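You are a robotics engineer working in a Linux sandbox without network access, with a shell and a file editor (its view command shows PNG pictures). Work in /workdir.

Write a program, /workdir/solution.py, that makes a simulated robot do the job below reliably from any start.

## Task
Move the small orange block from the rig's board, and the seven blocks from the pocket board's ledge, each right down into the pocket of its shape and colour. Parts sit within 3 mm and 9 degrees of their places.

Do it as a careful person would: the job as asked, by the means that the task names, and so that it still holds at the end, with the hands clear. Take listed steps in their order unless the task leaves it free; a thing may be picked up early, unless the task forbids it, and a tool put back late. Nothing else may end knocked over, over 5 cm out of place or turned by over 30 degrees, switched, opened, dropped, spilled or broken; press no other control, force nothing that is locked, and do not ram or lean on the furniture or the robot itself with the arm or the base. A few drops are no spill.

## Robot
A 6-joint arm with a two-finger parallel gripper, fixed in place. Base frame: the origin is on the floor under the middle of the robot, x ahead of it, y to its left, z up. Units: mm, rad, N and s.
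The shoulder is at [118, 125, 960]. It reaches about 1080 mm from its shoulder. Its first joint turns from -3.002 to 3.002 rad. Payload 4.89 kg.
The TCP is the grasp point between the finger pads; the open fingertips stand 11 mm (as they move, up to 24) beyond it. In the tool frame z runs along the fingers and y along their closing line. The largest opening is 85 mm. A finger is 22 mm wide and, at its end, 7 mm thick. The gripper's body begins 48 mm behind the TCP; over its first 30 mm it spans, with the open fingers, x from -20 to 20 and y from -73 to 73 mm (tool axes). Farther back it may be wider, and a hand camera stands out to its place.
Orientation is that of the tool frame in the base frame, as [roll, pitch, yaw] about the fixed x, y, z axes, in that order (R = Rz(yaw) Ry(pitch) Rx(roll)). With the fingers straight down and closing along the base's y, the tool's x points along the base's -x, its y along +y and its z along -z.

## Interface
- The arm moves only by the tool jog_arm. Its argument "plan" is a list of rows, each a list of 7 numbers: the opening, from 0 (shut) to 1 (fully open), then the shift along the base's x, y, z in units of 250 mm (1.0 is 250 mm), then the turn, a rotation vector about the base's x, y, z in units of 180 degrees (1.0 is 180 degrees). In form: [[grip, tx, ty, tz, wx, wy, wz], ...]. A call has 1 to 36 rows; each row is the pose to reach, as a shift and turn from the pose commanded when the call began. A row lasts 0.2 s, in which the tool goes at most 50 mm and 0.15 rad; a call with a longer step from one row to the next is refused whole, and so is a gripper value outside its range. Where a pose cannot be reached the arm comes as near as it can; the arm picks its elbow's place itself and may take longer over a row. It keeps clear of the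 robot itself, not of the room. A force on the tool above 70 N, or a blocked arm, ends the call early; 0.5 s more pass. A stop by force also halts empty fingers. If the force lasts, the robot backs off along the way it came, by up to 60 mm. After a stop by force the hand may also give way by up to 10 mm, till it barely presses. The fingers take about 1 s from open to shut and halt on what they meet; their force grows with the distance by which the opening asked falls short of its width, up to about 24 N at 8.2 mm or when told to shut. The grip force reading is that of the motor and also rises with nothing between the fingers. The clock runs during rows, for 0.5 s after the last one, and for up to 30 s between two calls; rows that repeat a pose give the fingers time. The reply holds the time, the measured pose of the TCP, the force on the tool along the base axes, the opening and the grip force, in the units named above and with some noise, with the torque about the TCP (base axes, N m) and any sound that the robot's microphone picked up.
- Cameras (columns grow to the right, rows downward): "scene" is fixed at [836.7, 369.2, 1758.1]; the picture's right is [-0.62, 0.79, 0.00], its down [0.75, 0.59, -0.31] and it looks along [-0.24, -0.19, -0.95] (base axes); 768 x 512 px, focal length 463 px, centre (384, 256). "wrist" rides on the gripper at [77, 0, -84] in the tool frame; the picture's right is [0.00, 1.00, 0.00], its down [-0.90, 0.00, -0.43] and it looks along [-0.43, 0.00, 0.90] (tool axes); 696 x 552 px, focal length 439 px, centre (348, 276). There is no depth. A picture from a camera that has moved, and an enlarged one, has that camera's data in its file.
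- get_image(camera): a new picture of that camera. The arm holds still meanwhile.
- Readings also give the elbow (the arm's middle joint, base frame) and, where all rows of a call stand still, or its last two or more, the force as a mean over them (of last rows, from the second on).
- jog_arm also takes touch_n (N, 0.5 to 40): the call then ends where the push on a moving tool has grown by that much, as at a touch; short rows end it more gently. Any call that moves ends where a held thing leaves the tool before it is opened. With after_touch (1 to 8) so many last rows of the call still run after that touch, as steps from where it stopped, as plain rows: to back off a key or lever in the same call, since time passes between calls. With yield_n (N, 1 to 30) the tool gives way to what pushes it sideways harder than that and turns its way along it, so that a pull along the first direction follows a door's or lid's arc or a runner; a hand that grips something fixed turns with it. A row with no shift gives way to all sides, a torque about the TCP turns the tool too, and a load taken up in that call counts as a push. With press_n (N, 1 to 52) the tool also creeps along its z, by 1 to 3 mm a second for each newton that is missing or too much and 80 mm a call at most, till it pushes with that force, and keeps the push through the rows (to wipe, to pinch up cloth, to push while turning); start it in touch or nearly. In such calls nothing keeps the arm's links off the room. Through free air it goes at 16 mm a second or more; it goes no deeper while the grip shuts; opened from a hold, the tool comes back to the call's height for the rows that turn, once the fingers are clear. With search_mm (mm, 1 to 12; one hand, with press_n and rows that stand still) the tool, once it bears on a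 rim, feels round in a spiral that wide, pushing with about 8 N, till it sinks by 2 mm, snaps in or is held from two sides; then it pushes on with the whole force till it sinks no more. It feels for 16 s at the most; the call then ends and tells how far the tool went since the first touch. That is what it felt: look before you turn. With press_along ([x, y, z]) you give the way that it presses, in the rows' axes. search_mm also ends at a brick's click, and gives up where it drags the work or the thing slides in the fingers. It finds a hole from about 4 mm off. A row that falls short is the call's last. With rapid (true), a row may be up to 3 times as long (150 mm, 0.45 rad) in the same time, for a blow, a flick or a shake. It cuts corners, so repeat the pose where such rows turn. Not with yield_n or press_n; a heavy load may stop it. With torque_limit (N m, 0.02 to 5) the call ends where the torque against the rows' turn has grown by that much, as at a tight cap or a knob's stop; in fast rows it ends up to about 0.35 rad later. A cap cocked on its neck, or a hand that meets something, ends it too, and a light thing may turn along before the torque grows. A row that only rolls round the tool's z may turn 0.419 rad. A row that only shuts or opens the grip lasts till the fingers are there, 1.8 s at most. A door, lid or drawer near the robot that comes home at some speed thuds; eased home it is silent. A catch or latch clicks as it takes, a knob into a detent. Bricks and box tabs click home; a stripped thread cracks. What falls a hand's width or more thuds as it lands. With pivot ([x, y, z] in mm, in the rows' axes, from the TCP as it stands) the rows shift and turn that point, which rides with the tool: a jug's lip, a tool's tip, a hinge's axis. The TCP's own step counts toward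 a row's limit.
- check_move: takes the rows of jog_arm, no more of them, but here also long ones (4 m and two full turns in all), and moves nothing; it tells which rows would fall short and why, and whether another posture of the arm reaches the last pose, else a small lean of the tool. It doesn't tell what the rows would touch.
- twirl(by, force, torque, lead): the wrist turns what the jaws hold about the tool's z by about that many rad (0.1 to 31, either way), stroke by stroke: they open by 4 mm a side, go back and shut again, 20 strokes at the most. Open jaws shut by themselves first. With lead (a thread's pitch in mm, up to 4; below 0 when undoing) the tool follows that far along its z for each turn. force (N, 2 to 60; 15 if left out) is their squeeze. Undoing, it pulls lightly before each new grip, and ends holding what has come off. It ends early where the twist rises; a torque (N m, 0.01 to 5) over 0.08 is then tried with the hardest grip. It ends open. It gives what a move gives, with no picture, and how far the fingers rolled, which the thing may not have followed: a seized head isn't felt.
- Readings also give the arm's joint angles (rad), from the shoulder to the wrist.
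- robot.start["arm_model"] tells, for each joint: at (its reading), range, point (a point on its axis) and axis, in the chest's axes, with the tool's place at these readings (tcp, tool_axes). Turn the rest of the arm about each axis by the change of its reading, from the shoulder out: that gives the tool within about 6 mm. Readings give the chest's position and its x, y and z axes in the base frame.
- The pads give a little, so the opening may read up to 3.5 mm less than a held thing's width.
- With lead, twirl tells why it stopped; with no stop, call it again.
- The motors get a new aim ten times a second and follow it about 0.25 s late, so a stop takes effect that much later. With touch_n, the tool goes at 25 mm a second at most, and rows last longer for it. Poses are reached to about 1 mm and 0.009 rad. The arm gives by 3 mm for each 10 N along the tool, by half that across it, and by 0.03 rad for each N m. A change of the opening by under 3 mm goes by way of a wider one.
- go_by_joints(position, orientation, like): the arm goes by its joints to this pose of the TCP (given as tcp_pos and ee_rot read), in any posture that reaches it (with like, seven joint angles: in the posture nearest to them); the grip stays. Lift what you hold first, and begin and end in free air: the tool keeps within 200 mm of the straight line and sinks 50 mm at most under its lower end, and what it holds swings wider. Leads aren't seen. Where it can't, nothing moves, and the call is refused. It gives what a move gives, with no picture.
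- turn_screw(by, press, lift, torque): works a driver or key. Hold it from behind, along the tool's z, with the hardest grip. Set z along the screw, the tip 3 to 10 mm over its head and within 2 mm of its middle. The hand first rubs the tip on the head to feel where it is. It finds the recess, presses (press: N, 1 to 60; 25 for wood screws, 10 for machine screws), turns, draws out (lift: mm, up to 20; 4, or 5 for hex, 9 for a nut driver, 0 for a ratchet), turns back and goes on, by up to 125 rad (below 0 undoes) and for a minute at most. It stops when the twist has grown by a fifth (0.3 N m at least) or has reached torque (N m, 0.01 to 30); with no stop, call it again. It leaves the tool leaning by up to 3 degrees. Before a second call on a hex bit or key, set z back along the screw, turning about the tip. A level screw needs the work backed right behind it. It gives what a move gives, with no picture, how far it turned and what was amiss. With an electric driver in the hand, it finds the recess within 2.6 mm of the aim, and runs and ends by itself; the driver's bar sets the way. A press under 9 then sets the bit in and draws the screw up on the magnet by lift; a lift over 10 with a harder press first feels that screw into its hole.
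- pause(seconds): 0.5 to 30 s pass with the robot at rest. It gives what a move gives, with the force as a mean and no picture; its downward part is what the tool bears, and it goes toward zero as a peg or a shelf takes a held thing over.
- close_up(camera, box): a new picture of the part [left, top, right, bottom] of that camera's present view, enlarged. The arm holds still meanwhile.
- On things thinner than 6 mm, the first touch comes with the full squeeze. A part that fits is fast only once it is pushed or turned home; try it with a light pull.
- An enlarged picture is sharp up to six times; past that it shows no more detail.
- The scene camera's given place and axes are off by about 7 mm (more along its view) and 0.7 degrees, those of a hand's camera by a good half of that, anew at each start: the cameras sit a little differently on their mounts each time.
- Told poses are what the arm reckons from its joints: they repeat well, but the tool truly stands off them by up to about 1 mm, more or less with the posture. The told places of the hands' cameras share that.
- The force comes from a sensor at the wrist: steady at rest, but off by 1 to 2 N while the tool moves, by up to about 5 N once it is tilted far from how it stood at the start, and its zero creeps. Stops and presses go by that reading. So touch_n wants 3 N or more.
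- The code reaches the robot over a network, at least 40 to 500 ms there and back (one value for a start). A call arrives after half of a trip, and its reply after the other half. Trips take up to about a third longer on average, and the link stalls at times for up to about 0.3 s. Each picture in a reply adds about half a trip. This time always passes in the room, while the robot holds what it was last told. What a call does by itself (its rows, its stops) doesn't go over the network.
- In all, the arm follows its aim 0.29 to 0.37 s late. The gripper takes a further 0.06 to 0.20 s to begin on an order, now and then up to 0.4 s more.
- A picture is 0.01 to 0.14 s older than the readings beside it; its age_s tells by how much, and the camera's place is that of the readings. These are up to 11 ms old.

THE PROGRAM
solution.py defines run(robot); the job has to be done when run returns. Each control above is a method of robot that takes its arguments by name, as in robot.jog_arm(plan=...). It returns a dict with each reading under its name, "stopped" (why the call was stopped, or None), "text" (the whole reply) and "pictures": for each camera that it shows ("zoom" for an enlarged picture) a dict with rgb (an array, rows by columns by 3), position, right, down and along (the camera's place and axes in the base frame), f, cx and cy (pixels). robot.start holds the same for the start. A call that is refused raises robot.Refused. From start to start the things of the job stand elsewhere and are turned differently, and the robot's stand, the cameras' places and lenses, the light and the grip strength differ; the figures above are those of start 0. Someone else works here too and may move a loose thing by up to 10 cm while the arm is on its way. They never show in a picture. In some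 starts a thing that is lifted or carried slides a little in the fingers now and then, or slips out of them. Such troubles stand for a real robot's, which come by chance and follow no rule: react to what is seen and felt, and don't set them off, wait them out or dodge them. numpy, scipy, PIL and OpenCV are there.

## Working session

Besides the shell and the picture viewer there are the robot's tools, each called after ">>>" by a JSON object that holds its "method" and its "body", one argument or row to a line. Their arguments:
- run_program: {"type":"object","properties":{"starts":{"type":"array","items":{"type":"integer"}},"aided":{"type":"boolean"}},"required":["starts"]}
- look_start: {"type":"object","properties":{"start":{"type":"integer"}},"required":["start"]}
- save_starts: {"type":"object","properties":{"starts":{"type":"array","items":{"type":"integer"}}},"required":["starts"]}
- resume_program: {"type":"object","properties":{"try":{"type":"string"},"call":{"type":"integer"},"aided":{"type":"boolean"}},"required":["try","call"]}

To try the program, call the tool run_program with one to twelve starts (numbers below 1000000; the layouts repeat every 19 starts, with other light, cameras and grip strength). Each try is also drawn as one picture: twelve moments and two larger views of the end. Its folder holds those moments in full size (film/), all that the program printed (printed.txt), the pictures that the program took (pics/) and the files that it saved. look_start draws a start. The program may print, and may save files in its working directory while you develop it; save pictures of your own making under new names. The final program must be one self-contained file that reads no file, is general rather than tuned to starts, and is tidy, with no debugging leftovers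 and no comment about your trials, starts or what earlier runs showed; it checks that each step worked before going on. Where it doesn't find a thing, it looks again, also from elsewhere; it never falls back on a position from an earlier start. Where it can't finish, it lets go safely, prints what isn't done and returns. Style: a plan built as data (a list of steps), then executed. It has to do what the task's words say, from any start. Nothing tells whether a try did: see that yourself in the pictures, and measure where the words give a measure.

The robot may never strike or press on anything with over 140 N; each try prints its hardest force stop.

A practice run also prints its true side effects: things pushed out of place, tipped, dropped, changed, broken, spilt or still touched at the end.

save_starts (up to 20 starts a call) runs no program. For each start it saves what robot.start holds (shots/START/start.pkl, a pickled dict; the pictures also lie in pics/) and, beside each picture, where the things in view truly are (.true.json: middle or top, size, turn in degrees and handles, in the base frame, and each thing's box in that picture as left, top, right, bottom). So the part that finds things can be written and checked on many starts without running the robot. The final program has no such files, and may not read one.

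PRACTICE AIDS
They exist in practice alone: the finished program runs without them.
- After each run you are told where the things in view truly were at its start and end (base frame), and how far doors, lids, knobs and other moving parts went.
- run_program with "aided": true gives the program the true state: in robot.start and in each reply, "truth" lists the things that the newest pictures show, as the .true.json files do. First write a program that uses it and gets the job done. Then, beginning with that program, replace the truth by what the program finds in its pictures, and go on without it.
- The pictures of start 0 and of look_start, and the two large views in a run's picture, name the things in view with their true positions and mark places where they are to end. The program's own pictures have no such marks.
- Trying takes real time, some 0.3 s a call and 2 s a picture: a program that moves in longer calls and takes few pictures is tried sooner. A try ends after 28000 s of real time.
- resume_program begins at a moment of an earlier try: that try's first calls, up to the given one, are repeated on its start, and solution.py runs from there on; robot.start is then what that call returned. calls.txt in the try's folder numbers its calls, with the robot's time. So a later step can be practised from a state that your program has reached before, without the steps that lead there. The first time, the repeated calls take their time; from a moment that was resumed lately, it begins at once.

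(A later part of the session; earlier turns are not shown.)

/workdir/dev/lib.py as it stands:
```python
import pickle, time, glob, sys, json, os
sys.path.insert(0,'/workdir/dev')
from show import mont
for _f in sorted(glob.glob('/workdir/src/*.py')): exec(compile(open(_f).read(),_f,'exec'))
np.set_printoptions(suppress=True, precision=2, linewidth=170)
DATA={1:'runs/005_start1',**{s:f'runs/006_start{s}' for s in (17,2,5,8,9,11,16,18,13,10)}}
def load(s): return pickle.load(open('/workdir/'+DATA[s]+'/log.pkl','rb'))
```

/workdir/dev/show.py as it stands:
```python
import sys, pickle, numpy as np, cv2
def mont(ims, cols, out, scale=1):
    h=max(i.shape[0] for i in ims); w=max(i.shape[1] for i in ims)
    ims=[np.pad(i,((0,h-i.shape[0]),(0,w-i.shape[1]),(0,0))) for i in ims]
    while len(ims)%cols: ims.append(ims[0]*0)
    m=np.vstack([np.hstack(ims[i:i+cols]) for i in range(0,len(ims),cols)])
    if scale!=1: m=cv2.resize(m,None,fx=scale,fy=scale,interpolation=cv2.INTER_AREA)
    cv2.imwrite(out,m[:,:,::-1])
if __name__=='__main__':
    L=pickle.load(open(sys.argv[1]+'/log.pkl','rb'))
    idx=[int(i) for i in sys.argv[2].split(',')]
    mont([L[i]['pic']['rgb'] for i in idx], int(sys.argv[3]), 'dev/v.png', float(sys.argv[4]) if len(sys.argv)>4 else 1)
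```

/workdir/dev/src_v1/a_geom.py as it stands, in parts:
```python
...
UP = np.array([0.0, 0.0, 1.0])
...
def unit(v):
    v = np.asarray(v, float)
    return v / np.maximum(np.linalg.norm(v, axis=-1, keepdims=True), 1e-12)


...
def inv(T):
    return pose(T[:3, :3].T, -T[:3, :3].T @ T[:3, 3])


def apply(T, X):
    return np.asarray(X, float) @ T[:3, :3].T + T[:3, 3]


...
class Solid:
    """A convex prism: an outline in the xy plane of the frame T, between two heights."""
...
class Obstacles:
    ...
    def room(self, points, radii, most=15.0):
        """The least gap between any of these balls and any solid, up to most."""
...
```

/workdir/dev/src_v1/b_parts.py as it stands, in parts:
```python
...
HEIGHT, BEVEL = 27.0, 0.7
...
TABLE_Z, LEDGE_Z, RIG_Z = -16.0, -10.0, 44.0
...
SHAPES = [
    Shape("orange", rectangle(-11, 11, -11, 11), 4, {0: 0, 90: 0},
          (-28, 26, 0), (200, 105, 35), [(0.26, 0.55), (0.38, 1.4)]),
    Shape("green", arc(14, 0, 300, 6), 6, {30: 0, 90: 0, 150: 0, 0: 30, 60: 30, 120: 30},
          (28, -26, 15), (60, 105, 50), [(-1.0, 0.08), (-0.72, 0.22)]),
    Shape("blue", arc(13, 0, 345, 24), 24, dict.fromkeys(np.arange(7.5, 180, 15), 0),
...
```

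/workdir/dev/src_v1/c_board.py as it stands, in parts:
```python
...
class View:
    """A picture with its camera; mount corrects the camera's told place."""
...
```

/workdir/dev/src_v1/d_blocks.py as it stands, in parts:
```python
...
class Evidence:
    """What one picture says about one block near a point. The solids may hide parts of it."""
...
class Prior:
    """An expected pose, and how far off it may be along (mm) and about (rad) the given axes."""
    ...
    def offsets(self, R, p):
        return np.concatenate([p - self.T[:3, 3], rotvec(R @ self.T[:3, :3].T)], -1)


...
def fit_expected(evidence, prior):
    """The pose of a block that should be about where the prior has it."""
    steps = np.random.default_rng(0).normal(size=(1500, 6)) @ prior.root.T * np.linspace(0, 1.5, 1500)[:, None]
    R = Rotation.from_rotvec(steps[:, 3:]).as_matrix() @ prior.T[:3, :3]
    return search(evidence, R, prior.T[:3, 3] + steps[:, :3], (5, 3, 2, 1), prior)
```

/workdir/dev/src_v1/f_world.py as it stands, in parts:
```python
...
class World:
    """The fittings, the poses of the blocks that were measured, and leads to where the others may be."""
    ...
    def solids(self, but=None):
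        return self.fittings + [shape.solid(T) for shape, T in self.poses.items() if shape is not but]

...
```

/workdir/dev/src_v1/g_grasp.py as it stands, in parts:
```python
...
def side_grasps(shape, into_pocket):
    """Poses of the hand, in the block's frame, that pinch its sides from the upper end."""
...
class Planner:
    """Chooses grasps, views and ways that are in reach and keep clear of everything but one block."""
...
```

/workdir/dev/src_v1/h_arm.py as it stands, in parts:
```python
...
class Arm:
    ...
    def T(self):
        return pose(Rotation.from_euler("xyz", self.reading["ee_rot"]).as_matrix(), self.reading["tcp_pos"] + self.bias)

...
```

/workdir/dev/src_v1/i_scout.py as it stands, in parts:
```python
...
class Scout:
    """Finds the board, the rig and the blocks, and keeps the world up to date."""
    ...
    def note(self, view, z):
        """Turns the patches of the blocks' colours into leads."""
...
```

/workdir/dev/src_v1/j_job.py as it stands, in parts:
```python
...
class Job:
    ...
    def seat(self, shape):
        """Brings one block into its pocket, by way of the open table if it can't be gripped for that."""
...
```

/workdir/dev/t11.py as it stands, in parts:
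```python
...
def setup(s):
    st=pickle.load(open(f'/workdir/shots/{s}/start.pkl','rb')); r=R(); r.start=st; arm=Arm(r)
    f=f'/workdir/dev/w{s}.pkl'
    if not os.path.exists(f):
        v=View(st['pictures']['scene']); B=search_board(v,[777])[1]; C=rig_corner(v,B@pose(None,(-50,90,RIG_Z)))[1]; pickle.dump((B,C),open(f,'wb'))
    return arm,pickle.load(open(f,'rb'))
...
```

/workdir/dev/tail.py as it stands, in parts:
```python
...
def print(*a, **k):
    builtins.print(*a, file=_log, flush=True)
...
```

```bash
cd /workdir; ls runs | tail -20; cat runs/010_start9/log.txt | cut -c1-170 | grep -n -A32 "move green" | head -90
```

```text
006_start17
006_start18
006_start2
006_start5
006_start8
006_start9
007_start13
008_start1
009_start13
009_start17
009_start18
009_start2
009_start5
009_start8
010_start10
010_start11
010_start16
010_start17
010_start2
010_start9
21:   move green w 28.0 cost 48 pitch -11 -> -10 open 46 38 t=82
22-      sight pre green [-0.13  0.06 -0.11  0.13 -0.62 -0.17] score 1.66 share 0.94
23-      grip 27.9 28.0 24.9 [0.3, 0.4, 0.0] [-0.02 -0.68  0.38]
24-      sight loose green [-0.01 -0.23 -0.51  0.14 -1.19 -0.28] score 1.14 share 0.89
25-      sight tight green [-0.16 -0.22 -0.15  0.1  -0.72 -0.23] score 1.14 share 0.90
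26-The green block: it sits badly between the fingers.
27-      sight loose green [-0.43  0.1   0.1   0.14  2.81 -0.32] score 1.47 share 0.94
28-      sight tight green [-0.09  0.08 -0.12  0.04 -0.01 -0.17] score 1.53 share 0.91
29-      sight loose green [ 0.05  0.05 -0.36  0.01 -0.16  0.03] score 1.42 share 0.90
30-      sight tight green [-0.09  0.05 -0.1   0.03 -0.01 -0.02] score 1.43 share 0.91
31-      down False off [-0.07  0.03  0.  ] end [-0.05 -0.09 -0.45] [-0.3, 0.4, 0.9]
32-   fit yellow [  18.6 -165.    -2.2] tilt 2 score 1.20 share 0.87  
33-   fit pink [ 121.6 -143.    -2.3] tilt 1 score 1.49 share 0.91  
34-   fit green [  80.8 -170.1   -2.5] tilt 1 score 1.47 share 0.95  
35:   move green w 28.0 cost 48 pitch -11 -> -10 open 46 38 t=123
36-      sight pre green [-0.   -0.01  0.03  0.28 -0.38 -0.03] score 1.57 share 0.97
37-      grip 27.9 28.0 25.8 [-0.3, -0.3, 0.4] [0.17 0.82 0.15]
38-      sight loose green [-0.21 -0.13  0.27  0.15 -0.63 -0.  ] score 1.15 share 0.90
39-      sight tight green [-0.03 -0.13  0.02  0.11 -0.52  0.01] score 1.12 share 0.89
40-      sight loose green [-0.01 -0.24  0.32  0.11  0.02 -0.17] score 1.20 share 0.88
41-      sight tight green [ 0.1  -0.22  0.1   0.1  -0.09 -0.2 ] score 1.18 share 0.86
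42-      rims 141 [-0.12 -0.09  0.02] 0.08
43-      down False off [0.03 0.39 0.  ] end [0.81 0.38 0.29] [-1.1, -0.6, 5.8]
44-      sight seat green [-0.06 -0.13 -0.27 -0.15 -0.36 -0.07] score 1.04 share 0.94
45-      seat [0.13 0.28 0.01]
46-done: seat the green block
47-   fit blue [-185.4 -113.7    0.3] tilt 19 score 1.23 share 0.91  
48-   move blue w 25.8 cost 6 pitch -19 -> 0 open 44 36 t=161
49-      sight pre blue [ 0.1   0.23 -0.04 -0.03 -0.74 -0.08] score 1.31 share 0.97
50-      grip 25.5 25.8 25.9 [0.3, -0.3, 0.2] [ 0.34  0.2  -0.63]
51-      sight loose blue [-0.13  0.13  0.05 -0.13 -1.26 -0.07] score 1.24 share 0.91
52-      sight tight blue [-0.05  0.12 -0.01 -0.1  -0.93 -0.01] score 1.22 share 0.90
53-      sight loose blue [-0.23 -0.01  0.02 -0.15 -0.26 -0.03] score 1.25 share 0.91
54-      sight tight blue [-0.11 -0.   -0.07 -0.08 -0.18 -0.01] score 1.24 share 0.90
55-      rims 112 [-0.13  0.18 -0.  ] 0.09
56-      down False off [ 0.22 -0.35  0.  ] end [ 0.48 -0.32 -0.37] [-1.6, 0.2, 5.7]
57-      sight seat blue [ 0.05 -0.25  0.11 -0.41 -0.74 -0.01] score 1.19 share 0.92
58-      seat [ 0.25 -0.11  0.01]
59-done: seat the blue block
60-   fit red [ -91.7 -202.2   -3.1] tilt 1 score 1.41 share 0.90  
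61-   move red w 14.0 cost 6 pitch -1 -> 0 open 32 24 t=197
62-      sight pre red [ 0.02  0.04 -0.05  0.11 -0.22 -0.15] score 1.19 share 1.00
63-      grip 13.9 14.0 25.7 [-0.3, -0.1, -0.6] [-0.37 -0.09  0.29]
64-      sight loose red [-0.9   0.31  0.14  0.23  2.32 -0.29] score 0.86 share 0.82
65-      sight tight red [-0.25  0.14 -0.16  0.13  0.08  0.26] score 0.79 share 0.76
66-      sight loose red [-0.43  0.07  0.56  0.03  2.26 -0.45] score 0.89 share 0.83
67-      sight tight red [-0.01  0.06  0.05  0.04  0.69 -0.4 ] score 0.83 share 0.74
```

View /workdir/start0/pics/000_scene.png

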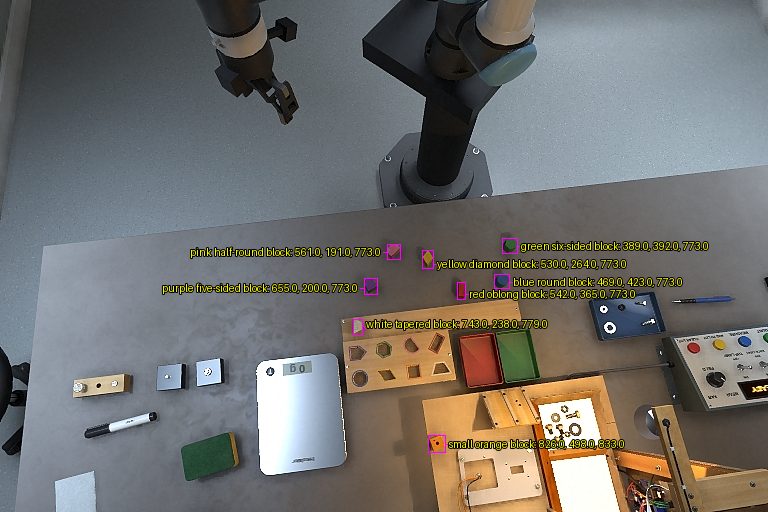

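```bash
cd /workdir && ls runs/010_start9/*.pkl | head -40; cat > dev/t12.py <<'EOF'
from lib import *
from t11 import setup
S={s.name:s for s in SHAPES}
def world_of(d):
    W=World(d['board'],d['corner']); W.poses={S[n]:T for n,T in d['poses'].items()}; return W
def views_of(d):
    out=[]
    for v in d['views']:
        V=View.__new__(View); V.__dict__.update(v); V.log=np.log(V.rgb.astype(np.float32)+10)
        fs=[]
        for f in v['fingers']:
            F=Solid.__new__(Solid); F.__dict__.update(f); fs.append(F)
        V.fingers=fs; out.append(V)
    return out
if __name__=='__main__':
    arm,_=setup(9)
    f=sorted(glob.glob('/workdir/runs/010_start9/d*_fit_green.pkl'))[-1]; d=pickle.load(open(f,'rb')); W=world_of(d); sh=S['green']; T=d['fit'][0]
    print({s.name:apply(inv(W.board),P[:3,3]) for s,P in W.poses.items()})
    pl=Planner(arm,W,sh)
    gs=side_grasps(sh,True)
    print(sorted({(round(g.width,1),round(g.cost)) for g in gs})[:20])
    for g in sorted(gs,key=lambda g:g.cost)[:12]:
        hand=T@g.T
        print(round(g.width,1),round(g.cost,1),'pick',pl.room(hand,g.width),[round(pl.room(W.board@sh.seat@tw@g.T,g.width),1) for tw in sh.twins])
EOF
cd dev && python t12.py
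```

```text
runs/010_start9/d001_fit_orange.pkl
runs/010_start9/d002_pre_orange.pkl
runs/010_start9/d003_loose_orange.pkl
runs/010_start9/d005_loose_orange.pkl
runs/010_start9/d007_seat_orange.pkl
runs/010_start9/d008_fit_green.pkl
runs/010_start9/d009_pre_green.pkl
runs/010_start9/d010_loose_green.pkl
runs/010_start9/d012_loose_green.pkl
runs/010_start9/d014_loose_green.pkl
runs/010_start9/d016_fit_yellow.pkl
runs/010_start9/d017_fit_pink.pkl
runs/010_start9/d018_fit_green.pkl
runs/010_start9/d019_pre_green.pkl
runs/010_start9/d020_loose_green.pkl
runs/010_start9/d022_loose_green.pkl
runs/010_start9/d024_seat_green.pkl
runs/010_start9/d025_fit_blue.pkl
runs/010_start9/d026_pre_blue.pkl
runs/010_start9/d027_loose_blue.pkl
runs/010_start9/d029_loose_blue.pkl
runs/010_start9/d031_seat_blue.pkl
runs/010_start9/d032_fit_red.pkl
runs/010_start9/d033_pre_red.pkl
runs/010_start9/d034_loose_red.pkl
runs/010_start9/d036_loose_red.pkl
runs/010_start9/d038_loose_red.pkl
runs/010_start9/d040_seat_red.pkl
runs/010_start9/d041_fit_yellow.pkl
runs/010_start9/d042_pre_yellow.pkl
runs/010_start9/d043_loose_yellow.pkl
runs/010_start9/d045_loose_yellow.pkl
runs/010_start9/d047_seat_yellow.pkl
runs/010_start9/d048_fit_purple.pkl
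runs/010_start9/d049_pre_purple.pkl
runs/010_start9/d050_loose_purple.pkl
runs/010_start9/d052_loose_purple.pkl
runs/010_start9/d054_seat_purple.pkl
runs/010_start9/d055_fit_white.pkl
runs/010_start9/d056_pre_white.pkl
{'orange': array([-28.05,  25.95,   1.16]), 'yellow': array([  18.57, -164.96,   -2.17]), 'pink': array([ 121.63, -143.03,   -2.25])}
[(np.float64(24.2), 6), (np.float64(24.2), 11), (np.float64(24.2), 12), (np.float64(24.2), 15), (np.float64(24.2), 16), (np.float64(24.2), 17), (np.float64(24.2), 20), (np.float64(24.2), 21), (np.float64(24.2), 22), (np.float64(24.2), 24), (np.float64(24.2), 25), (np.float64(24.2), 26), (np.float64(24.2), 27), (np.float64(28.0), 36), (np.float64(28.0), 42), (np.float64(28.0), 45), (np.float64(28.0), 47), (np.float64(28.0), 48), (np.float64(28.0), 50), (np.float64(28.0), 51)]
24.2 6.0 pick 12.72203369140625 [np.float64(1.2), np.float64(1.2), np.float64(1.2), np.float64(1.2), np.float64(1.2), -inf]
24.2 6.0 pick 12.72203369140625 [np.float64(1.2), np.float64(1.2), -inf, np.float64(1.2), np.float64(1.2), np.float64(1.2)]
24.2 6.0 pick 11.12626953125 [np.float64(1.2), np.float64(1.2), np.float64(1.2), np.float64(1.2), -inf, np.float64(1.2)]
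24.2 6.0 pick 11.12626953125 [np.float64(1.2), -inf, np.float64(1.2), np.float64(1.2), np.float64(1.2), np.float64(1.2)]
24.2 6.0 pick 7.998583984375 [np.float64(1.2), np.float64(1.2), np.float64(1.2), -inf, np.float64(1.2), np.float64(1.2)]
24.2 6.0 pick 7.998583984375 [-inf, np.float64(1.2), np.float64(1.2), np.float64(1.2), np.float64(1.2), np.float64(1.2)]
24.2 11.0 pick 12.60277099609375 [np.float64(0.8), np.float64(0.8), np.float64(0.8), np.float64(0.8), np.float64(0.8), -inf]
24.2 11.0 pick 12.314501953125 [np.float64(0.8), np.float64(0.8), np.float64(0.8), np.float64(0.8), np.float64(0.8), -inf]
24.2 11.0 pick 12.314501953125 [np.float64(0.8), np.float64(0.8), -inf, np.float64(0.8), np.float64(0.8), np.float64(0.8)]
24.2 11.0 pick 12.60277099609375 [np.float64(0.8), np.float64(0.8), -inf, np.float64(0.8), np.float64(0.8), np.float64(0.8)]
24.2 11.0 pick 7.90135498046875 [np.float64(0.8), np.float64(0.8), np.float64(0.8), np.float64(0.8), -inf, np.float64(0.8)]
24.2 11.0 pick 12.50682373046875 [np.float64(0.8), np.float64(0.8), np.float64(0.8), np.float64(0.8), -inf, np.float64(0.8)]
```

```bash
cd /workdir && ls runs/010_start9/pics | head -30; cat runs/010_start9/pics/$(ls runs/010_start9/pics | grep json | head -3 | tail -1); cat runs/010_start9/log.txt | head -20 | cut -c1-150
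```

```text
000_scene.json
000_scene.png
000_wrist.json
000_wrist.png
004_wrist.json
004_wrist.png
007_wrist.json
007_wrist.png
009_wrist.json
009_wrist.png
011_wrist.json
011_wrist.png
014_wrist.json
014_wrist.png
016_wrist.json
016_wrist.png
019_wrist.json
019_wrist.png
021_wrist.json
021_wrist.png
024_wrist.json
024_wrist.png
026_wrist.json
026_wrist.png
028_wrist.json
028_wrist.png
032_wrist.json
032_wrist.png
033_zoom.json
033_zoom.png
{"position": [580.2, 353.5, 1003.8], "right": [-0.5638, 0.826, -0.0003], "down": [0.6901, 0.4712, 0.5494], "along": [0.4539, 0.3095, -0.8356], "f": 438.9, "cx": 348.0, "cy": 276.0, "age_s": 0.023}done: find the pocket board
   cal 6 [-0.4  -0.58  5.9   1.  ] [674.4  419.82 777.12] -45.01708807289968 0.1286682228308585
done: measure the pocket board
done: look over the table
   rig 0.8727523684501648 [-52.1   79.02  44.  ] [-53.1   79.04  44.  ]
done: find the rig
   fit orange [-152.9  126.3   57.6] tilt 0 score 1.44 share 0.88  
   move orange w 22.0 cost 14 pitch 20 -> 20 open 40 32 t=43
      sight pre orange [-0.12 -0.27 -0.1  -0.16  0.16 -0.12] score 0.94 share 0.96
      grip 22.1 22.0 28.2 [0.5, 0.5, -1.0] [-1.14  0.29  0.45]
      sight loose orange [-0.96 -0.02  0.99 -0.16  1.94 -0.08] score 1.09 share 0.90
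      sight tight orange [-0.11 -0.13 -0.07 -0.12  0.98  0.01] score 1.11 share 0.76
      sight loose orange [-0.36  0.04  0.74 -0.15  0.92 -0.01] score 1.08 share 0.89
      sight tight orange [ 0.09  0.03  0.09 -0.06  0.25  0.07] score 1.08 share 0.89
      rims 158 [ 0.05 -0.42  0.02] 0.07
      down False off [-0.74 -0.17  0.  ] end [-0.31  0.17 -0.86] [-0.1, 0.6, 3.1]
      sight seat orange [-0.06 -0.05  0.34 -0.21 -0.21  0.03] score 1.17 share 0.94
      seat [ 0.07 -0.34  0.  ]
done: seat the orange block
   fit green [-193.8 -235.    -3.2] tilt 1 score 1.45 share 0.87  
```

```bash
cd /workdir && cat > dev/t13.py <<'EOF'
from t12 import *
def pics(run):
    out=[]
    for j in sorted(glob.glob(run+'/pics/*_wrist.json')):
        p=json.load(open(j)); p['rgb']=cv2.imread(j[:-4]+'png')[...,::-1].copy(); out.append((j[-14:-11],p))
    return out
if __name__=='__main__':
  for run in sorted(glob.glob('/workdir/runs/010_*')):
    d=pickle.load(open(sorted(glob.glob(run+'/d*_fit_*.pkl'))[0],'rb'))
    v0=views_of(d)[0]; mount=inv(v0.told)@v0.T
    sc=Scout(None); sc.world=W=World(d['board'],d['corner']); sc.wood=d['wood']
    for n,p in pics(run)[8:14]:
        sc.note(View(p,mount),W.board[2,3]+TABLE_Z+HEIGHT/2)
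    print(run)
    for s in SHAPES: print('  ',s.name,[(round(l.doubt,1),*apply(inv(W.board),l.point).round().astype(int).tolist()) for l in W.leads[s][:4]])
EOF
cd dev && python t13.py
```

```text
/workdir/runs/010_start10
   orange [(np.float64(0.6), -150, 100, 58), (np.float64(2.3), -255, 210, 58), (np.float64(2.7), -298, 199, 58), (np.float64(2.8), -266, 119, 58)]
   green [(np.float64(0.0), -240, -192, -2), (np.float64(2.6), -271, -17, 0), (np.float64(2.6), -263, 61, 0)]
   blue [(np.float64(0.2), -201, -61, 4), (np.float64(3.6), -443, 4, -2)]
   red [(np.float64(0.1), -162, -166, -2), (np.float64(2.8), -152, -16, 0), (np.float64(3.3), -170, 72, 0), (np.float64(3.3), -194, 30, 0)]
   yellow [(np.float64(0.1), -116, -173, -2)]
   purple [(np.float64(0.1), -70, -183, -2)]
   white [(np.float64(0.1), 142, -55, -2), (np.float64(0.2), -113, -225, -2), (np.float64(0.4), -214, -40, -2), (np.float64(0.7), 18, 6, 14)]
   pink [(np.float64(0.1), 106, -167, -2)]
/workdir/runs/010_start11
   orange [(np.float64(0.8), -114, 176, 58), (np.float64(2.3), -279, 333, 58), (np.float64(2.4), -321, 318, 58), (np.float64(2.5), -319, 203, 58)]
   green [(np.float64(0.0), -163, -233, -2), (np.float64(2.2), -272, -25, 0), (np.float64(2.8), -229, 62, 0)]
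   blue [(np.float64(0.2), -226, -128, -2), (np.float64(3.9), -514, -77, -2)]
   red [(np.float64(0.1), -180, -186, -2), (np.float64(2.9), -156, -20, 0), (np.float64(3.5), -173, 66, 0), (np.float64(4.0), -133, 30, 0)]
   yellow [(np.float64(0.2), -108, -63, 4)]
   purple [(np.float64(0.0), -76, -167, -2)]
   white [(np.float64(0.3), 138, -64, -2), (np.float64(0.3), -30, -163, -2), (np.float64(0.4), 240, -22, -2), (np.float64(0.4), -218, -55, 4)]
   pink [(np.float64(0.1), 117, -195, -2)]
/workdir/runs/010_start16
   orange [(np.float64(0.6), -74, 133, 58), (np.float64(2.5), -256, 209, 58), (np.float64(2.5), -291, 197, 58)]
   green [(np.float64(0.1), -283, -165, -2), (np.float64(2.9), -234, 54, 0)]
   blue [(np.float64(0.2), -220, -66, 4)]
   red [(np.float64(0.1), -55, -165, -2), (np.float64(2.3), -138, -27, 0), (np.float64(2.7), -150, 60, 0)]
   yellow [(np.float64(0.1), -137, -118, -2)]
   purple [(np.float64(0.0), -38, -80, 4)]
   white [(np.float64(0.1), 31, -114, -2), (np.float64(0.2), 166, -68, -2), (np.float64(0.5), 226, -58, -2), (np.float64(0.7), 28, 18, 14)]
   pink [(np.float64(0.1), 70, -153, -2), (np.float64(1.4), -50, -84, 4)]
/workdir/runs/010_start17
   orange [(np.float64(0.9), -118, 163, 58), (np.float64(2.6), -236, 332, 58), (np.float64(2.7), -231, 240, 58), (np.float64(2.8), -335, 322, 58)]
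   green [(np.float64(0.1), -245, -97, 4), (np.float64(2.7), -271, -16, 0), (np.float64(3.6), -234, 70, 0)]
   blue [(np.float64(0.1), -96, -189, -2)]
   red [(np.float64(0.1), -195, -169, -2), (np.float64(2.8), -204, 66, 0), (np.float64(3.2), -170, 72, 0), (np.float64(3.3), -153, -6, 0)]
   yellow [(np.float64(0.2), -69, -101, 4)]
   purple [(np.float64(0.0), -2, -179, -2)]
   white [(np.float64(0.4), 168, -41, -2), (np.float64(0.4), 231, -21, -2), (np.float64(0.4), 57, -85, 4), (np.float64(1.0), 2, 1, 14)]
   pink [(np.float64(0.1), 186, -180, -2)]
/workdir/runs/010_start2
   orange [(np.float64(0.6), -63, 161, 58), (np.float64(1.6), -190, 135, 58), (np.float64(2.4), -270, 203, 58), (np.float64(2.4), -241, 206, 58)]
   green [(np.float64(0.0), -246, -233, -2), (np.float64(2.2), -275, -20, 0)]
   blue [(np.float64(0.1), -193, -74, 4), (np.float64(3.9), -442, 1, -2), (np.float64(3.9), -525, -77, -2)]
   red [(np.float64(0.0), -79, -108, -2), (np.float64(3.3), -155, -11, 0), (np.float64(3.4), -166, 73, 0)]
   yellow [(np.float64(0.2), -96, -176, -2)]
   purple [(np.float64(0.0), -27, -118, -2)]
   white [(np.float64(0.4), 144, -60, -2), (np.float64(0.4), 64, -134, -2), (np.float64(0.5), -227, -42, -2), (np.float64(0.5), 234, -22, -2)]
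   pink [(np.float64(0.3), 128, -111, -2)]
/workdir/runs/010_start9
   orange [(np.float64(0.6), -154, 127, 58), (np.float64(1.7), -115, 227, 58), (np.float64(2.3), -311, 116, 58), (np.float64(2.4), -244, 280, 58)]
   green [(np.float64(0.0), -193, -234, -2), (np.float64(3.6), -267, -8, 0)]
   blue [(np.float64(0.0), -184, -110, -2)]
   red [(np.float64(0.0), -91, -202, -2), (np.float64(2.4), -146, -21, 0), (np.float64(3.0), -155, 70, 0)]
   yellow [(np.float64(0.1), 18, -164, -2)]
   purple [(np.float64(0.1), -65, -73, 4)]
   white [(np.float64(0.6), 42, -54, 4), (np.float64(0.7), 167, -60, -2), (np.float64(0.8), -307, -85, -2), (np.float64(1.2), 8, 25, 14)]
   pink [(np.float64(0.1), 123, -143, -2)]
```

```bash
cd /workdir && cat > dev/t14.py <<'EOF'
from t12 import *
def ev_of(d):
    W=world_of(d); sh=S[d['shape']]
    return [Evidence(v,sh,d['near'][:3,3],d['wood'],W.solids(sh)) for v in views_of(d)]
if __name__=='__main__':
  for run in sys.argv[1:]:
    print(run)
    for f in sorted(glob.glob(run+'/d*_loose_*.pkl')):
        d=pickle.load(open(f,'rb')); ev=ev_of(d); E=d['near']; H=d['hand']
        y=H[:3,1]; z=unit(-UP-y*(-UP@y)); axes=np.column_stack([np.cross(y,z),y,z])
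        out=[]
        for sp in ([4,0.7,4,0.02,0.25,0.1],[0.3,0.5,4,0.015,0.03,0.04]):
            pr=Prior(E,sp,axes); fit=fit_expected(ev,pr)
            o=(pr.offsets(fit.T[:3,:3],fit.T[:3,3]).reshape(2,3)@axes*[[1],[57.3]]).ravel()
            out.append(f"x{o[0]:5.1f} y{o[1]:5.1f} z{o[2]:5.1f} p{o[4]:5.1f} s{fit.score:5.2f} {fit.share:.2f}")
        print(f"  {os.path.basename(f)[:4]} {d['shape']:7}",' | '.join(out))
EOF
cd dev && (python t14.py ../runs/010_start{2,9,10} > /tmp/a.txt & python t14.py ../runs/010_start{11,16,17} > /tmp/b.txt; wait; cat /tmp/a.txt /tmp/b.txt)
```

```text
../runs/010_start2
  d003 orange  x -0.3 y -0.1 z  0.8 p  1.3 s 0.83 0.92 | x -0.0 y -0.1 z  0.3 p  0.7 s 0.79 0.89
  d005 orange  x -0.6 y  0.1 z  0.8 p  0.9 s 0.76 0.88 | x -0.0 y -0.0 z -0.2 p  0.4 s 0.69 0.80
  d010 green   x -0.0 y  0.3 z  3.2 p -0.9 s 1.15 0.85 | x -0.0 y  0.2 z  3.2 p -0.6 s 1.15 0.82
  d012 green   x -1.7 y  0.0 z  1.5 p  4.5 s 1.20 0.93 | x -0.1 y  0.1 z -0.6 p  0.1 s 1.17 0.81
  d014 green   x -0.0 y -0.3 z  0.2 p  0.0 s 1.16 0.94 | x -0.0 y -0.2 z  0.2 p  0.0 s 1.15 0.94
  d019 blue    x -0.1 y  0.4 z  4.1 p -0.4 s 1.16 0.91 | x -0.0 y  0.4 z  4.1 p -0.3 s 1.15 0.90
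  d021 blue    x  0.1 y  0.1 z -0.5 p  0.1 s 1.24 0.92 | x  0.0 y  0.1 z -0.4 p  0.1 s 1.25 0.92
  d028 red     x -0.5 y -0.1 z  0.8 p  2.0 s 0.72 0.79 | x -0.0 y -0.0 z  0.4 p -1.0 s 0.74 0.77
  d030 red     x -0.9 y -0.1 z  1.0 p  3.9 s 0.75 0.92 | x -0.1 y -0.1 z -0.2 p  0.0 s 0.68 0.88
  d035 yellow  x -1.5 y -0.7 z  1.9 p  3.5 s 1.07 0.93 | x -0.0 y -0.3 z -0.3 p -0.2 s 0.94 0.90
  d037 yellow  x  0.6 y  0.2 z -0.7 p -3.4 s 1.09 0.89 | x -0.0 y  0.2 z -0.1 p  0.1 s 1.01 0.89
  d042 purple  x -1.3 y -0.1 z  0.7 p  1.2 s 1.21 0.95 | x -0.1 y -0.1 z -0.8 p -1.2 s 1.08 0.80
  d044 purple  x -0.1 y  0.4 z  0.5 p -0.1 s 1.31 0.95 | x -0.0 y  0.3 z  0.4 p -0.1 s 1.30 0.94
  d050 white   x -0.2 y -0.5 z  0.1 p -0.7 s 0.58 0.87 | x -0.0 y -0.4 z -0.2 p -0.5 s 0.57 0.85
  d052 white   x  0.1 y -0.3 z -0.0 p -0.0 s 0.45 0.87 | x  0.0 y -0.3 z  0.0 p  0.0 s 0.45 0.87
  d054 white   x -0.4 y  0.2 z  0.3 p  0.1 s 0.50 0.86 | x -0.0 y  0.3 z -0.2 p  0.0 s 0.48 0.87
  d059 pink    x -1.2 y  0.2 z  1.0 p  1.8 s 1.20 0.93 | x -0.1 y  0.1 z -0.3 p -0.8 s 1.14 0.93
  d061 pink    x -0.3 y  0.0 z  0.6 p -0.3 s 1.24 0.93 | x -0.1 y  0.0 z  0.3 p -0.2 s 1.23 0.93
../runs/010_start9
  d003 orange  x -0.4 y -0.1 z  0.9 p  1.7 s 1.10 0.88 | x -0.1 y -0.2 z -0.3 p  0.9 s 1.10 0.75
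  d005 orange  x -0.2 y  0.0 z  1.0 p  1.1 s 1.07 0.89 | x -0.0 y  0.0 z  0.5 p  0.5 s 1.09 0.89
  d010 green   x  0.1 y -0.2 z -0.5 p -1.2 s 1.14 0.90 | x  0.0 y -0.2 z -0.4 p -0.8 s 1.13 0.89
  d012 green   x -0.4 y  0.1 z  0.0 p  2.8 s 1.47 0.94 | x  0.0 y  0.1 z -0.3 p -0.1 s 1.52 0.90
  d014 green   x  0.1 y  0.0 z -0.3 p -0.2 s 1.42 0.90 | x  0.0 y  0.0 z -0.3 p -0.1 s 1.43 0.90
  d020 green   x -1.1 y -0.1 z  0.9 p  3.3 s 1.16 0.94 | x -0.0 y -0.1 z  0.0 p -0.5 s 1.13 0.89
  d022 green   x -0.1 y -0.2 z  0.3 p  0.0 s 1.20 0.88 | x -0.0 y -0.2 z  0.3 p  0.0 s 1.19 0.88
  d027 blue    x -0.1 y  0.1 z  0.0 p -1.3 s 1.24 0.91 | x -0.0 y  0.1 z -0.0 p -0.9 s 1.22 0.90
  d029 blue    x -0.2 y -0.0 z -0.0 p -0.3 s 1.25 0.90 | x -0.0 y -0.0 z -0.2 p -0.2 s 1.24 0.89
  d034 red     x -0.9 y  0.3 z  0.2 p  2.3 s 0.86 0.82 | x -0.1 y  0.3 z -0.6 p -0.1 s 0.78 0.79
  d036 red     x -0.4 y  0.1 z  0.6 p  2.3 s 0.89 0.83 | x -0.0 y  0.2 z  0.2 p -0.2 s 0.80 0.84
  d038 red     x -0.1 y -0.1 z -0.1 p  0.1 s 0.85 0.81 | x -0.0 y -0.0 z -0.2 p  0.1 s 0.85 0.80
  d043 yellow  x -0.1 y -0.3 z  0.2 p -0.4 s 1.06 0.94 | x -0.0 y -0.2 z  0.1 p -0.3 s 1.05 0.91
  d045 yellow  x -0.4 y  0.1 z  0.2 p -0.2 s 1.15 0.95 | x -0.0 y  0.1 z -0.2 p -0.1 s 1.13 0.95
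  d050 purple  x -0.5 y -0.4 z  0.0 p  1.9 s 1.32 0.95 | x -0.1 y -0.3 z -0.6 p  1.2 s 1.26 0.91
  d052 purple  x  0.2 y  0.1 z  0.6 p  0.7 s 1.32 0.95 | x  0.0 y  0.1 z  0.8 p  0.5 s 1.33 0.96
  d057 white   x -0.1 y -0.2 z  0.3 p -1.7 s 0.55 0.86 | x -0.0 y -0.2 z  0.3 p -1.1 s 0.54 0.88
  d059 white   x  0.4 y  0.2 z  0.1 p -0.6 s 0.46 0.83 | x  0.0 y  0.2 z  0.6 p -0.3 s 0.45 0.83
  d064 pink    x  0.6 y  0.8 z  0.1 p -0.4 s 0.83 0.94 | x  0.1 y  0.7 z  0.8 p -0.3 s 0.84 0.93
  d066 pink    x -0.1 y -0.3 z -0.1 p -0.0 s 0.84 0.95 | x -0.0 y -0.3 z -0.2 p -0.0 s 0.84 0.95
../runs/010_start10
  d003 orange  x -0.4 y  0.0 z  0.6 p  1.5 s 0.79 0.79 | x  0.0 y -0.2 z -0.0 p  0.7 s 0.74 0.92
  d005 orange  x -0.3 y  0.1 z  0.2 p  0.7 s 0.86 0.78 | x  0.0 y  0.0 z -0.2 p  0.4 s 0.83 0.80
  d007 orange  x  0.7 y -0.2 z -0.5 p  0.0 s 0.77 0.86 | x  0.1 y -0.1 z  0.2 p  0.0 s 0.81 0.84
  d013 green   x -0.1 y  0.5 z -0.1 p -1.3 s 1.14 0.83 | x -0.0 y  0.4 z -0.3 p -1.0 s 1.13 0.80
  d015 green   x  0.0 y  0.2 z  0.4 p  0.4 s 1.24 0.94 | x  0.0 y  0.1 z  0.4 p  0.3 s 1.24 0.93
  d020 blue    x -0.4 y  0.8 z  0.5 p -0.9 s 1.28 0.90 | x -0.1 y  0.7 z  0.1 p -0.6 s 1.23 0.87
  d022 blue    x -0.2 y -0.0 z -0.0 p -0.2 s 1.30 0.89 | x -0.0 y -0.0 z -0.3 p -0.2 s 1.29 0.88
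  d029 red     x -0.3 y  0.4 z  0.0 p  2.0 s 0.85 0.90 | x -0.0 y  0.3 z -0.3 p  0.4 s 0.83 0.82
  d031 red     x  0.2 y  0.0 z  0.3 p  2.4 s 0.99 0.88 | x  0.0 y -0.0 z  0.6 p  0.9 s 0.97 0.84
  d033 red     x -0.2 y  0.2 z  0.1 p  1.0 s 0.91 0.83 | x -0.0 y  0.2 z -0.2 p  0.7 s 0.89 0.83
  d040 yellow  x -1.0 y  0.3 z  1.3 p  2.6 s 1.11 0.92 | x  0.0 y  0.1 z -0.1 p -0.2 s 1.01 0.85
  d042 yellow  x -0.4 y -0.0 z -0.3 p  0.0 s 1.16 0.90 | x -0.1 y -0.0 z -0.8 p -0.0 s 1.15 0.90
  d048 purple  x -1.2 y  0.1 z  1.5 p  2.6 s 0.93 0.93 | x -0.0 y  0.0 z  0.1 p -0.7 s 0.91 0.79
  d050 purple  x  0.3 y -0.3 z -0.3 p  0.2 s 0.93 0.93 | x  0.0 y -0.2 z -0.0 p  0.2 s 0.94 0.94
  d055 white   x  0.4 y -0.4 z  0.3 p -1.6 s 0.79 0.85 | x  0.0 y -0.3 z  0.7 p -0.2 s 0.75 0.82
  d057 white   x -0.2 y  0.1 z -0.4 p -0.1 s 0.64 0.85 | x -0.0 y  0.1 z -0.7 p -0.1 s 0.62 0.85
  d062 pink    x -0.2 y  0.0 z  0.8 p  2.5 s 0.87 0.93 | x  0.1 y  0.1 z  0.7 p -0.3 s 0.89 0.92
  d064 pink    x -0.0 y  0.0 z  0.2 p -0.1 s 0.94 0.92 | x  0.0 y -0.0 z  0.2 p -0.1 s 0.94 0.93
../runs/010_start11
  d003 orange  x -0.4 y  0.4 z  0.2 p  0.2 s 1.25 0.85 | x  0.0 y  0.2 z -0.3 p  0.0 s 1.21 0.76
  d005 orange  x  0.0 y  0.1 z -0.2 p -0.2 s 1.25 0.82 | x -0.0 y -0.1 z -0.0 p  0.0 s 1.26 0.77
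  d011 green   x -1.2 y  0.7 z  1.5 p  3.2 s 1.24 0.94 | x  0.0 y  0.6 z -0.1 p -0.8 s 1.28 0.83
  d013 green   x -0.9 y  0.0 z  1.2 p  4.1 s 1.27 0.96 | x  0.0 y  0.0 z -0.0 p  0.1 s 1.29 0.95
  d019 blue    x -0.1 y  0.6 z  0.5 p -0.9 s 1.18 0.94 | x  0.1 y  0.6 z  0.4 p  0.1 s 1.17 0.90
  d021 blue    x -0.0 y -0.0 z -0.1 p -0.3 s 1.15 0.97 | x  0.1 y  0.0 z -0.2 p  0.8 s 1.17 0.84
  d026 blue    x -0.1 y  0.4 z -0.2 p -0.5 s 1.24 0.90 | x -0.0 y  0.4 z -0.3 p -0.4 s 1.22 0.90
  d028 blue    x  0.2 y -0.3 z -0.6 p -0.0 s 1.27 0.94 | x  0.0 y -0.2 z -0.3 p  0.0 s 1.28 0.93
  d033 red     x -0.3 y  0.1 z -0.1 p -1.9 s 0.98 0.79 | x -0.1 y  0.4 z -0.4 p -0.5 s 0.92 0.88
  d035 red     x  0.0 y  0.0 z -0.2 p -0.6 s 1.01 0.98 | x  0.0 y -0.0 z -0.1 p -0.5 s 1.01 0.98
  d040 yellow  x -1.7 y  0.0 z  1.2 p  2.5 s 0.74 0.94 | x -0.1 y -0.1 z -1.0 p  0.0 s 0.60 0.83
  d042 yellow  x  0.0 y -0.3 z  0.2 p  0.1 s 0.77 0.97 | x  0.0 y -0.2 z  0.3 p  0.1 s 0.77 0.97
  d048 purple  x -0.5 y  0.3 z  0.6 p  2.0 s 1.26 0.97 | x -0.1 y  0.3 z -0.0 p  1.0 s 1.19 0.90
  d050 purple  x -0.5 y  0.1 z  1.0 p  0.8 s 1.23 0.94 | x  0.0 y  0.1 z  0.4 p -1.2 s 1.22 0.95
  d055 white   x  0.0 y  0.4 z -0.0 p -1.6 s 0.54 0.86 | x -0.0 y  0.4 z  0.0 p -1.1 s 0.53 0.85
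  d057 white   x  0.1 y -0.2 z -0.3 p -0.7 s 0.48 0.86 | x  0.0 y -0.1 z -0.1 p -0.4 s 0.49 0.87
  d062 pink    x -0.6 y  0.1 z  1.2 p  2.7 s 0.84 0.92 | x -0.0 y  0.1 z  0.5 p -0.1 s 0.75 0.94
  d064 pink    x -1.2 y  0.2 z  0.8 p  3.0 s 0.80 0.95 | x -0.1 y  0.2 z -0.5 p  0.1 s 0.77 0.93
../runs/010_start16
  d003 orange  x -0.0 y  0.4 z -0.8 p -0.3 s 1.17 0.94 | x -0.0 y  0.3 z -0.8 p -0.0 s 1.15 0.93
  d005 orange  x  0.2 y -0.1 z -0.4 p -0.5 s 1.21 0.87 | x  0.0 y -0.1 z -0.1 p -0.3 s 1.22 0.88
  d010 green   x -1.7 y  0.0 z  1.7 p  3.4 s 1.21 0.96 | x -0.1 y  0.1 z -0.3 p -0.7 s 1.19 0.82
  d012 green   x -1.5 y -0.1 z  1.5 p  4.2 s 1.27 0.96 | x -0.0 y -0.1 z -0.2 p -0.0 s 1.26 0.83
  d014 green   x -0.3 y  0.0 z  0.3 p  0.1 s 1.29 0.96 | x -0.0 y  0.0 z  0.0 p  0.0 s 1.27 0.95
  d019 blue    x -0.3 y  0.0 z  0.4 p -1.0 s 1.25 0.94 | x -0.1 y  0.0 z  0.2 p -0.8 s 1.22 0.93
  d021 blue    x  0.1 y -0.2 z -0.2 p  0.1 s 1.24 0.90 | x  0.0 y -0.2 z -0.1 p  0.0 s 1.25 0.90
  d026 red     x -1.3 y  0.2 z  0.9 p  1.4 s 0.75 0.92 | x -0.1 y  0.1 z -0.4 p -0.4 s 0.69 0.78
  d028 red     x  0.4 y  0.0 z  0.1 p  0.1 s 0.78 0.93 | x  0.0 y  0.0 z  0.5 p -0.0 s 0.79 0.94
  d030 red     x  0.3 y  0.1 z -0.4 p  1.1 s 0.81 0.93 | x  0.0 y  0.1 z -0.1 p  0.7 s 0.82 0.93
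  d032 red     x  0.4 y -0.1 z -0.5 p  0.7 s 0.81 0.95 | x  0.0 y -0.2 z -0.1 p  0.4 s 0.82 0.95
  d037 yellow  x -0.5 y -0.4 z  1.0 p -0.2 s 1.14 0.92 | x -0.0 y -0.3 z  0.3 p -0.3 s 1.11 0.84
  d039 yellow  x -0.1 y -0.1 z  0.2 p -0.1 s 1.16 0.93 | x -0.0 y -0.1 z  0.0 p -0.1 s 1.16 0.93
  d045 purple  x -0.7 y  0.3 z  0.4 p  1.9 s 1.25 0.97 | x -0.1 y  0.3 z -0.4 p  1.2 s 1.19 0.90
  d047 purple  x -1.1 y -0.1 z  0.6 p  0.6 s 1.26 0.96 | x -0.1 y -0.0 z -0.8 p  0.2 s 1.16 0.89
  d049 purple  x -0.1 y  0.1 z  0.2 p  0.0 s 1.25 0.95 | x -0.0 y  0.1 z  0.1 p  0.0 s 1.24 0.96
  d055 white   x -1.2 y -0.2 z -0.5 p -0.5 s 0.35 0.87 | x -0.1 y -0.4 z -0.7 p  0.0 s 0.25 0.86
  d057 white   x -0.1 y  0.1 z  0.4 p -0.2 s 0.45 0.87 | x -0.0 y  0.2 z  0.4 p -0.1 s 0.44 0.85
  d061 white   x  0.8 y -0.1 z -0.3 p -2.7 s 0.69 0.89 | x -0.0 y -0.1 z  0.5 p  0.5 s 0.63 0.86
  d063 white   x  0.6 y -0.1 z -0.4 p -3.1 s 0.60 0.91 | x -0.0 y  0.0 z  0.2 p  0.0 s 0.52 0.85
  d068 pink    x -0.1 y  0.7 z  0.8 p  2.7 s 0.83 0.94 | x  0.1 y  0.7 z  0.8 p -0.2 s 0.87 0.93
  d070 pink    x -0.0 y -0.1 z -0.2 p -0.1 s 0.89 0.92 | x -0.0 y -0.1 z -0.2 p -0.0 s 0.90 0.93
../runs/010_start17
  d003 orange  x  0.6 y  0.2 z -0.8 p  1.0 s 1.13 0.95 | x  0.0 y  0.2 z -0.6 p  0.3 s 1.16 0.93
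  d005 orange  x  0.2 y  0.2 z  0.4 p -0.2 s 1.13 0.93 | x  0.0 y  0.1 z  0.4 p -0.1 s 1.13 0.90
  d007 orange  x  0.1 y  0.1 z -0.4 p -0.0 s 1.11 0.93 | x  0.0 y  0.0 z -0.3 p -0.0 s 1.11 0.93
  d009 orange  x  0.1 y  0.2 z -0.0 p -0.1 s 1.10 0.94 | x  0.0 y  0.1 z  0.0 p -0.1 s 1.10 0.93
  d011 orange  x  0.1 y -0.1 z -0.1 p  0.1 s 1.12 0.96 | x  0.0 y -0.2 z -0.0 p  0.0 s 1.13 0.95
  d016 green   x -0.3 y  0.1 z -0.1 p -1.0 s 1.06 0.93 | x -0.1 y  0.1 z -0.5 p -0.8 s 1.02 0.90
  d018 green   x  0.4 y  0.0 z  0.3 p  0.2 s 1.05 0.96 | x  0.1 y  0.0 z  0.7 p  0.2 s 1.08 0.96
  d024 blue    x -0.5 y  0.3 z  0.5 p -0.4 s 1.24 0.91 | x -0.1 y  0.3 z -0.1 p -0.3 s 1.19 0.89
  d026 blue    x -0.1 y -0.2 z -0.1 p  0.1 s 1.20 0.92 | x -0.0 y -0.2 z -0.1 p  0.0 s 1.20 0.92
  d031 red     x -1.3 y  1.0 z  1.1 p  2.7 s 0.78 0.97 | x -0.1 y  0.6 z -0.2 p  0.2 s 0.68 0.74
  d033 red     x -0.1 y -0.1 z -0.6 p  0.4 s 0.84 0.97 | x -0.0 y -0.1 z -0.7 p  0.3 s 0.84 0.97
  d038 yellow  x -0.5 y  0.2 z  2.0 p -0.7 s 1.09 0.88 | x -0.0 y  0.1 z  1.5 p -0.5 s 1.06 0.86
  d040 yellow  x  0.1 y  0.0 z  0.4 p -0.0 s 1.13 0.86 | x  0.0 y -0.0 z  0.4 p  0.0 s 1.13 0.86
  d045 purple  x -0.2 y  0.0 z  7.0 p  6.1 s 1.06 0.88 | x  0.0 y  0.0 z  6.6 p  1.4 s 1.00 0.75
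  d047 purple  x  0.2 y -0.2 z  2.3 p  2.7 s 1.17 0.87 | x  0.0 y -0.1 z  2.5 p  1.3 s 1.17 0.82
  d049 purple  x  0.3 y -0.1 z  0.1 p  0.1 s 1.20 0.88 | x  0.0 y -0.1 z  0.4 p  0.1 s 1.22 0.88
  d054 white   x -0.9 y  0.3 z  1.0 p  3.1 s 0.68 0.90 | x -0.0 y  0.3 z  0.0 p  0.2 s 0.62 0.88
  d056 white   x -0.2 y  0.2 z -0.2 p -0.9 s 0.65 0.91 | x -0.0 y  0.1 z -0.4 p -0.6 s 0.63 0.90
  d061 pink    x -0.4 y  0.2 z  0.4 p -0.4 s 0.86 0.95 | x -0.1 y  0.2 z -0.0 p -0.3 s 0.84 0.95
  d063 pink    x  1.0 y  0.4 z  2.4 p  1.3 s 0.89 0.92 | x -0.0 y  0.3 z  3.5 p -0.0 s 0.89 0.92
  d065 pink    x -1.3 y -0.3 z  1.0 p -1.3 s 0.85 0.93 | x -0.1 y -0.3 z -0.2 p -0.2 s 0.78 0.80
  d067 pink    x  0.0 y  0.4 z  0.2 p  0.0 s 0.89 0.95 | x  0.0 y  0.4 z  0.2 p  0.0 s 0.89 0.95
```

```bash
cd /workdir && python - <<'EOF'
import json,glob
f=sorted(glob.glob('shots/0/pics/*true.json'))
print(f)
for t in json.load(open(f[0])): print(str(t)[:260])
EOF
ls runs/010_start17 | grep -v pkl; cat runs/010_start17/printed.txt | head -20; grep -c . runs/010_start17/calls.txt; tail -3 runs/010_start17/calls.txt
```

```text
['shots/0/pics/000_scene.true.json', 'shots/0/pics/000_wrist.true.json']
time_s
things
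calls.txt
film
film.png
log.txt
pics
printed.txt
solution.py
seated 8
255
253 344.3 s jog_arm
254 344.4 s close_up
255 349.3 s jog_arm
```

```bash
cd /workdir && python - <<'EOF'
import json,glob
f=sorted(glob.glob('shots/0/pics/*true.json'))
for t in json.load(open(f[0]))['things']: print(str(t)[:300])
EOF
```

```text
{'name': 'small orange block', 'centre': [826.0, 498.0, 833.0], 'size': [22.0, 22.0, 27.0], 'yaw': -122.0, 'tilt': 0, 'foot_top_z': [820.0, 847.0], 'box': [428, 435, 445, 452]}
{'name': 'green six-sided block', 'centre': [389.0, 392.0, 773.0], 'size': [28.0, 24.0, 27.0], 'yaw': 143.0, 'tilt': 0, 'foot_top_z': [760.0, 787.0], 'box': [502, 238, 517, 253]}
{'name': 'blue round block', 'centre': [469.0, 423.0, 773.0], 'size': [26.0, 26.0, 27.0], 'yaw': 96.0, 'tilt': 0, 'foot_top_z': [760.0, 787.0], 'box': [494, 274, 509, 288]}
{'name': 'red oblong block', 'centre': [542.0, 365.0, 773.0], 'size': [32.0, 14.0, 27.0], 'yaw': -147.0, 'tilt': 0, 'foot_top_z': [760.0, 787.0], 'box': [457, 282, 465, 299]}
{'name': 'yellow diamond block', 'centre': [530.0, 264.0, 773.0], 'size': [36.0, 23.0, 27.0], 'yaw': -145.0, 'tilt': 0, 'foot_top_z': [760.0, 787.0], 'box': [422, 250, 433, 268]}
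{'name': 'purple five-sided block', 'centre': [655.0, 200.0, 773.0], 'size': [22.0, 28.0, 27.0], 'yaw': 158.0, 'tilt': 0, 'foot_top_z': [760.0, 787.0], 'box': [364, 278, 377, 294]}
{'name': 'white tapered block', 'centre': [743.0, 238.0, 779.0], 'size': [32.0, 18.0, 27.0], 'yaw': 41.0, 'tilt': 0, 'foot_top_z': [766.0, 793.0], 'box': [353, 319, 362, 335]}
{'name': 'pink half-round block', 'centre': [561.0, 191.0, 773.0], 'size': [30.0, 20.0, 27.0], 'yaw': 173.0, 'tilt': 0, 'foot_top_z': [760.0, 787.0], 'box': [387, 244, 400, 259]}
```

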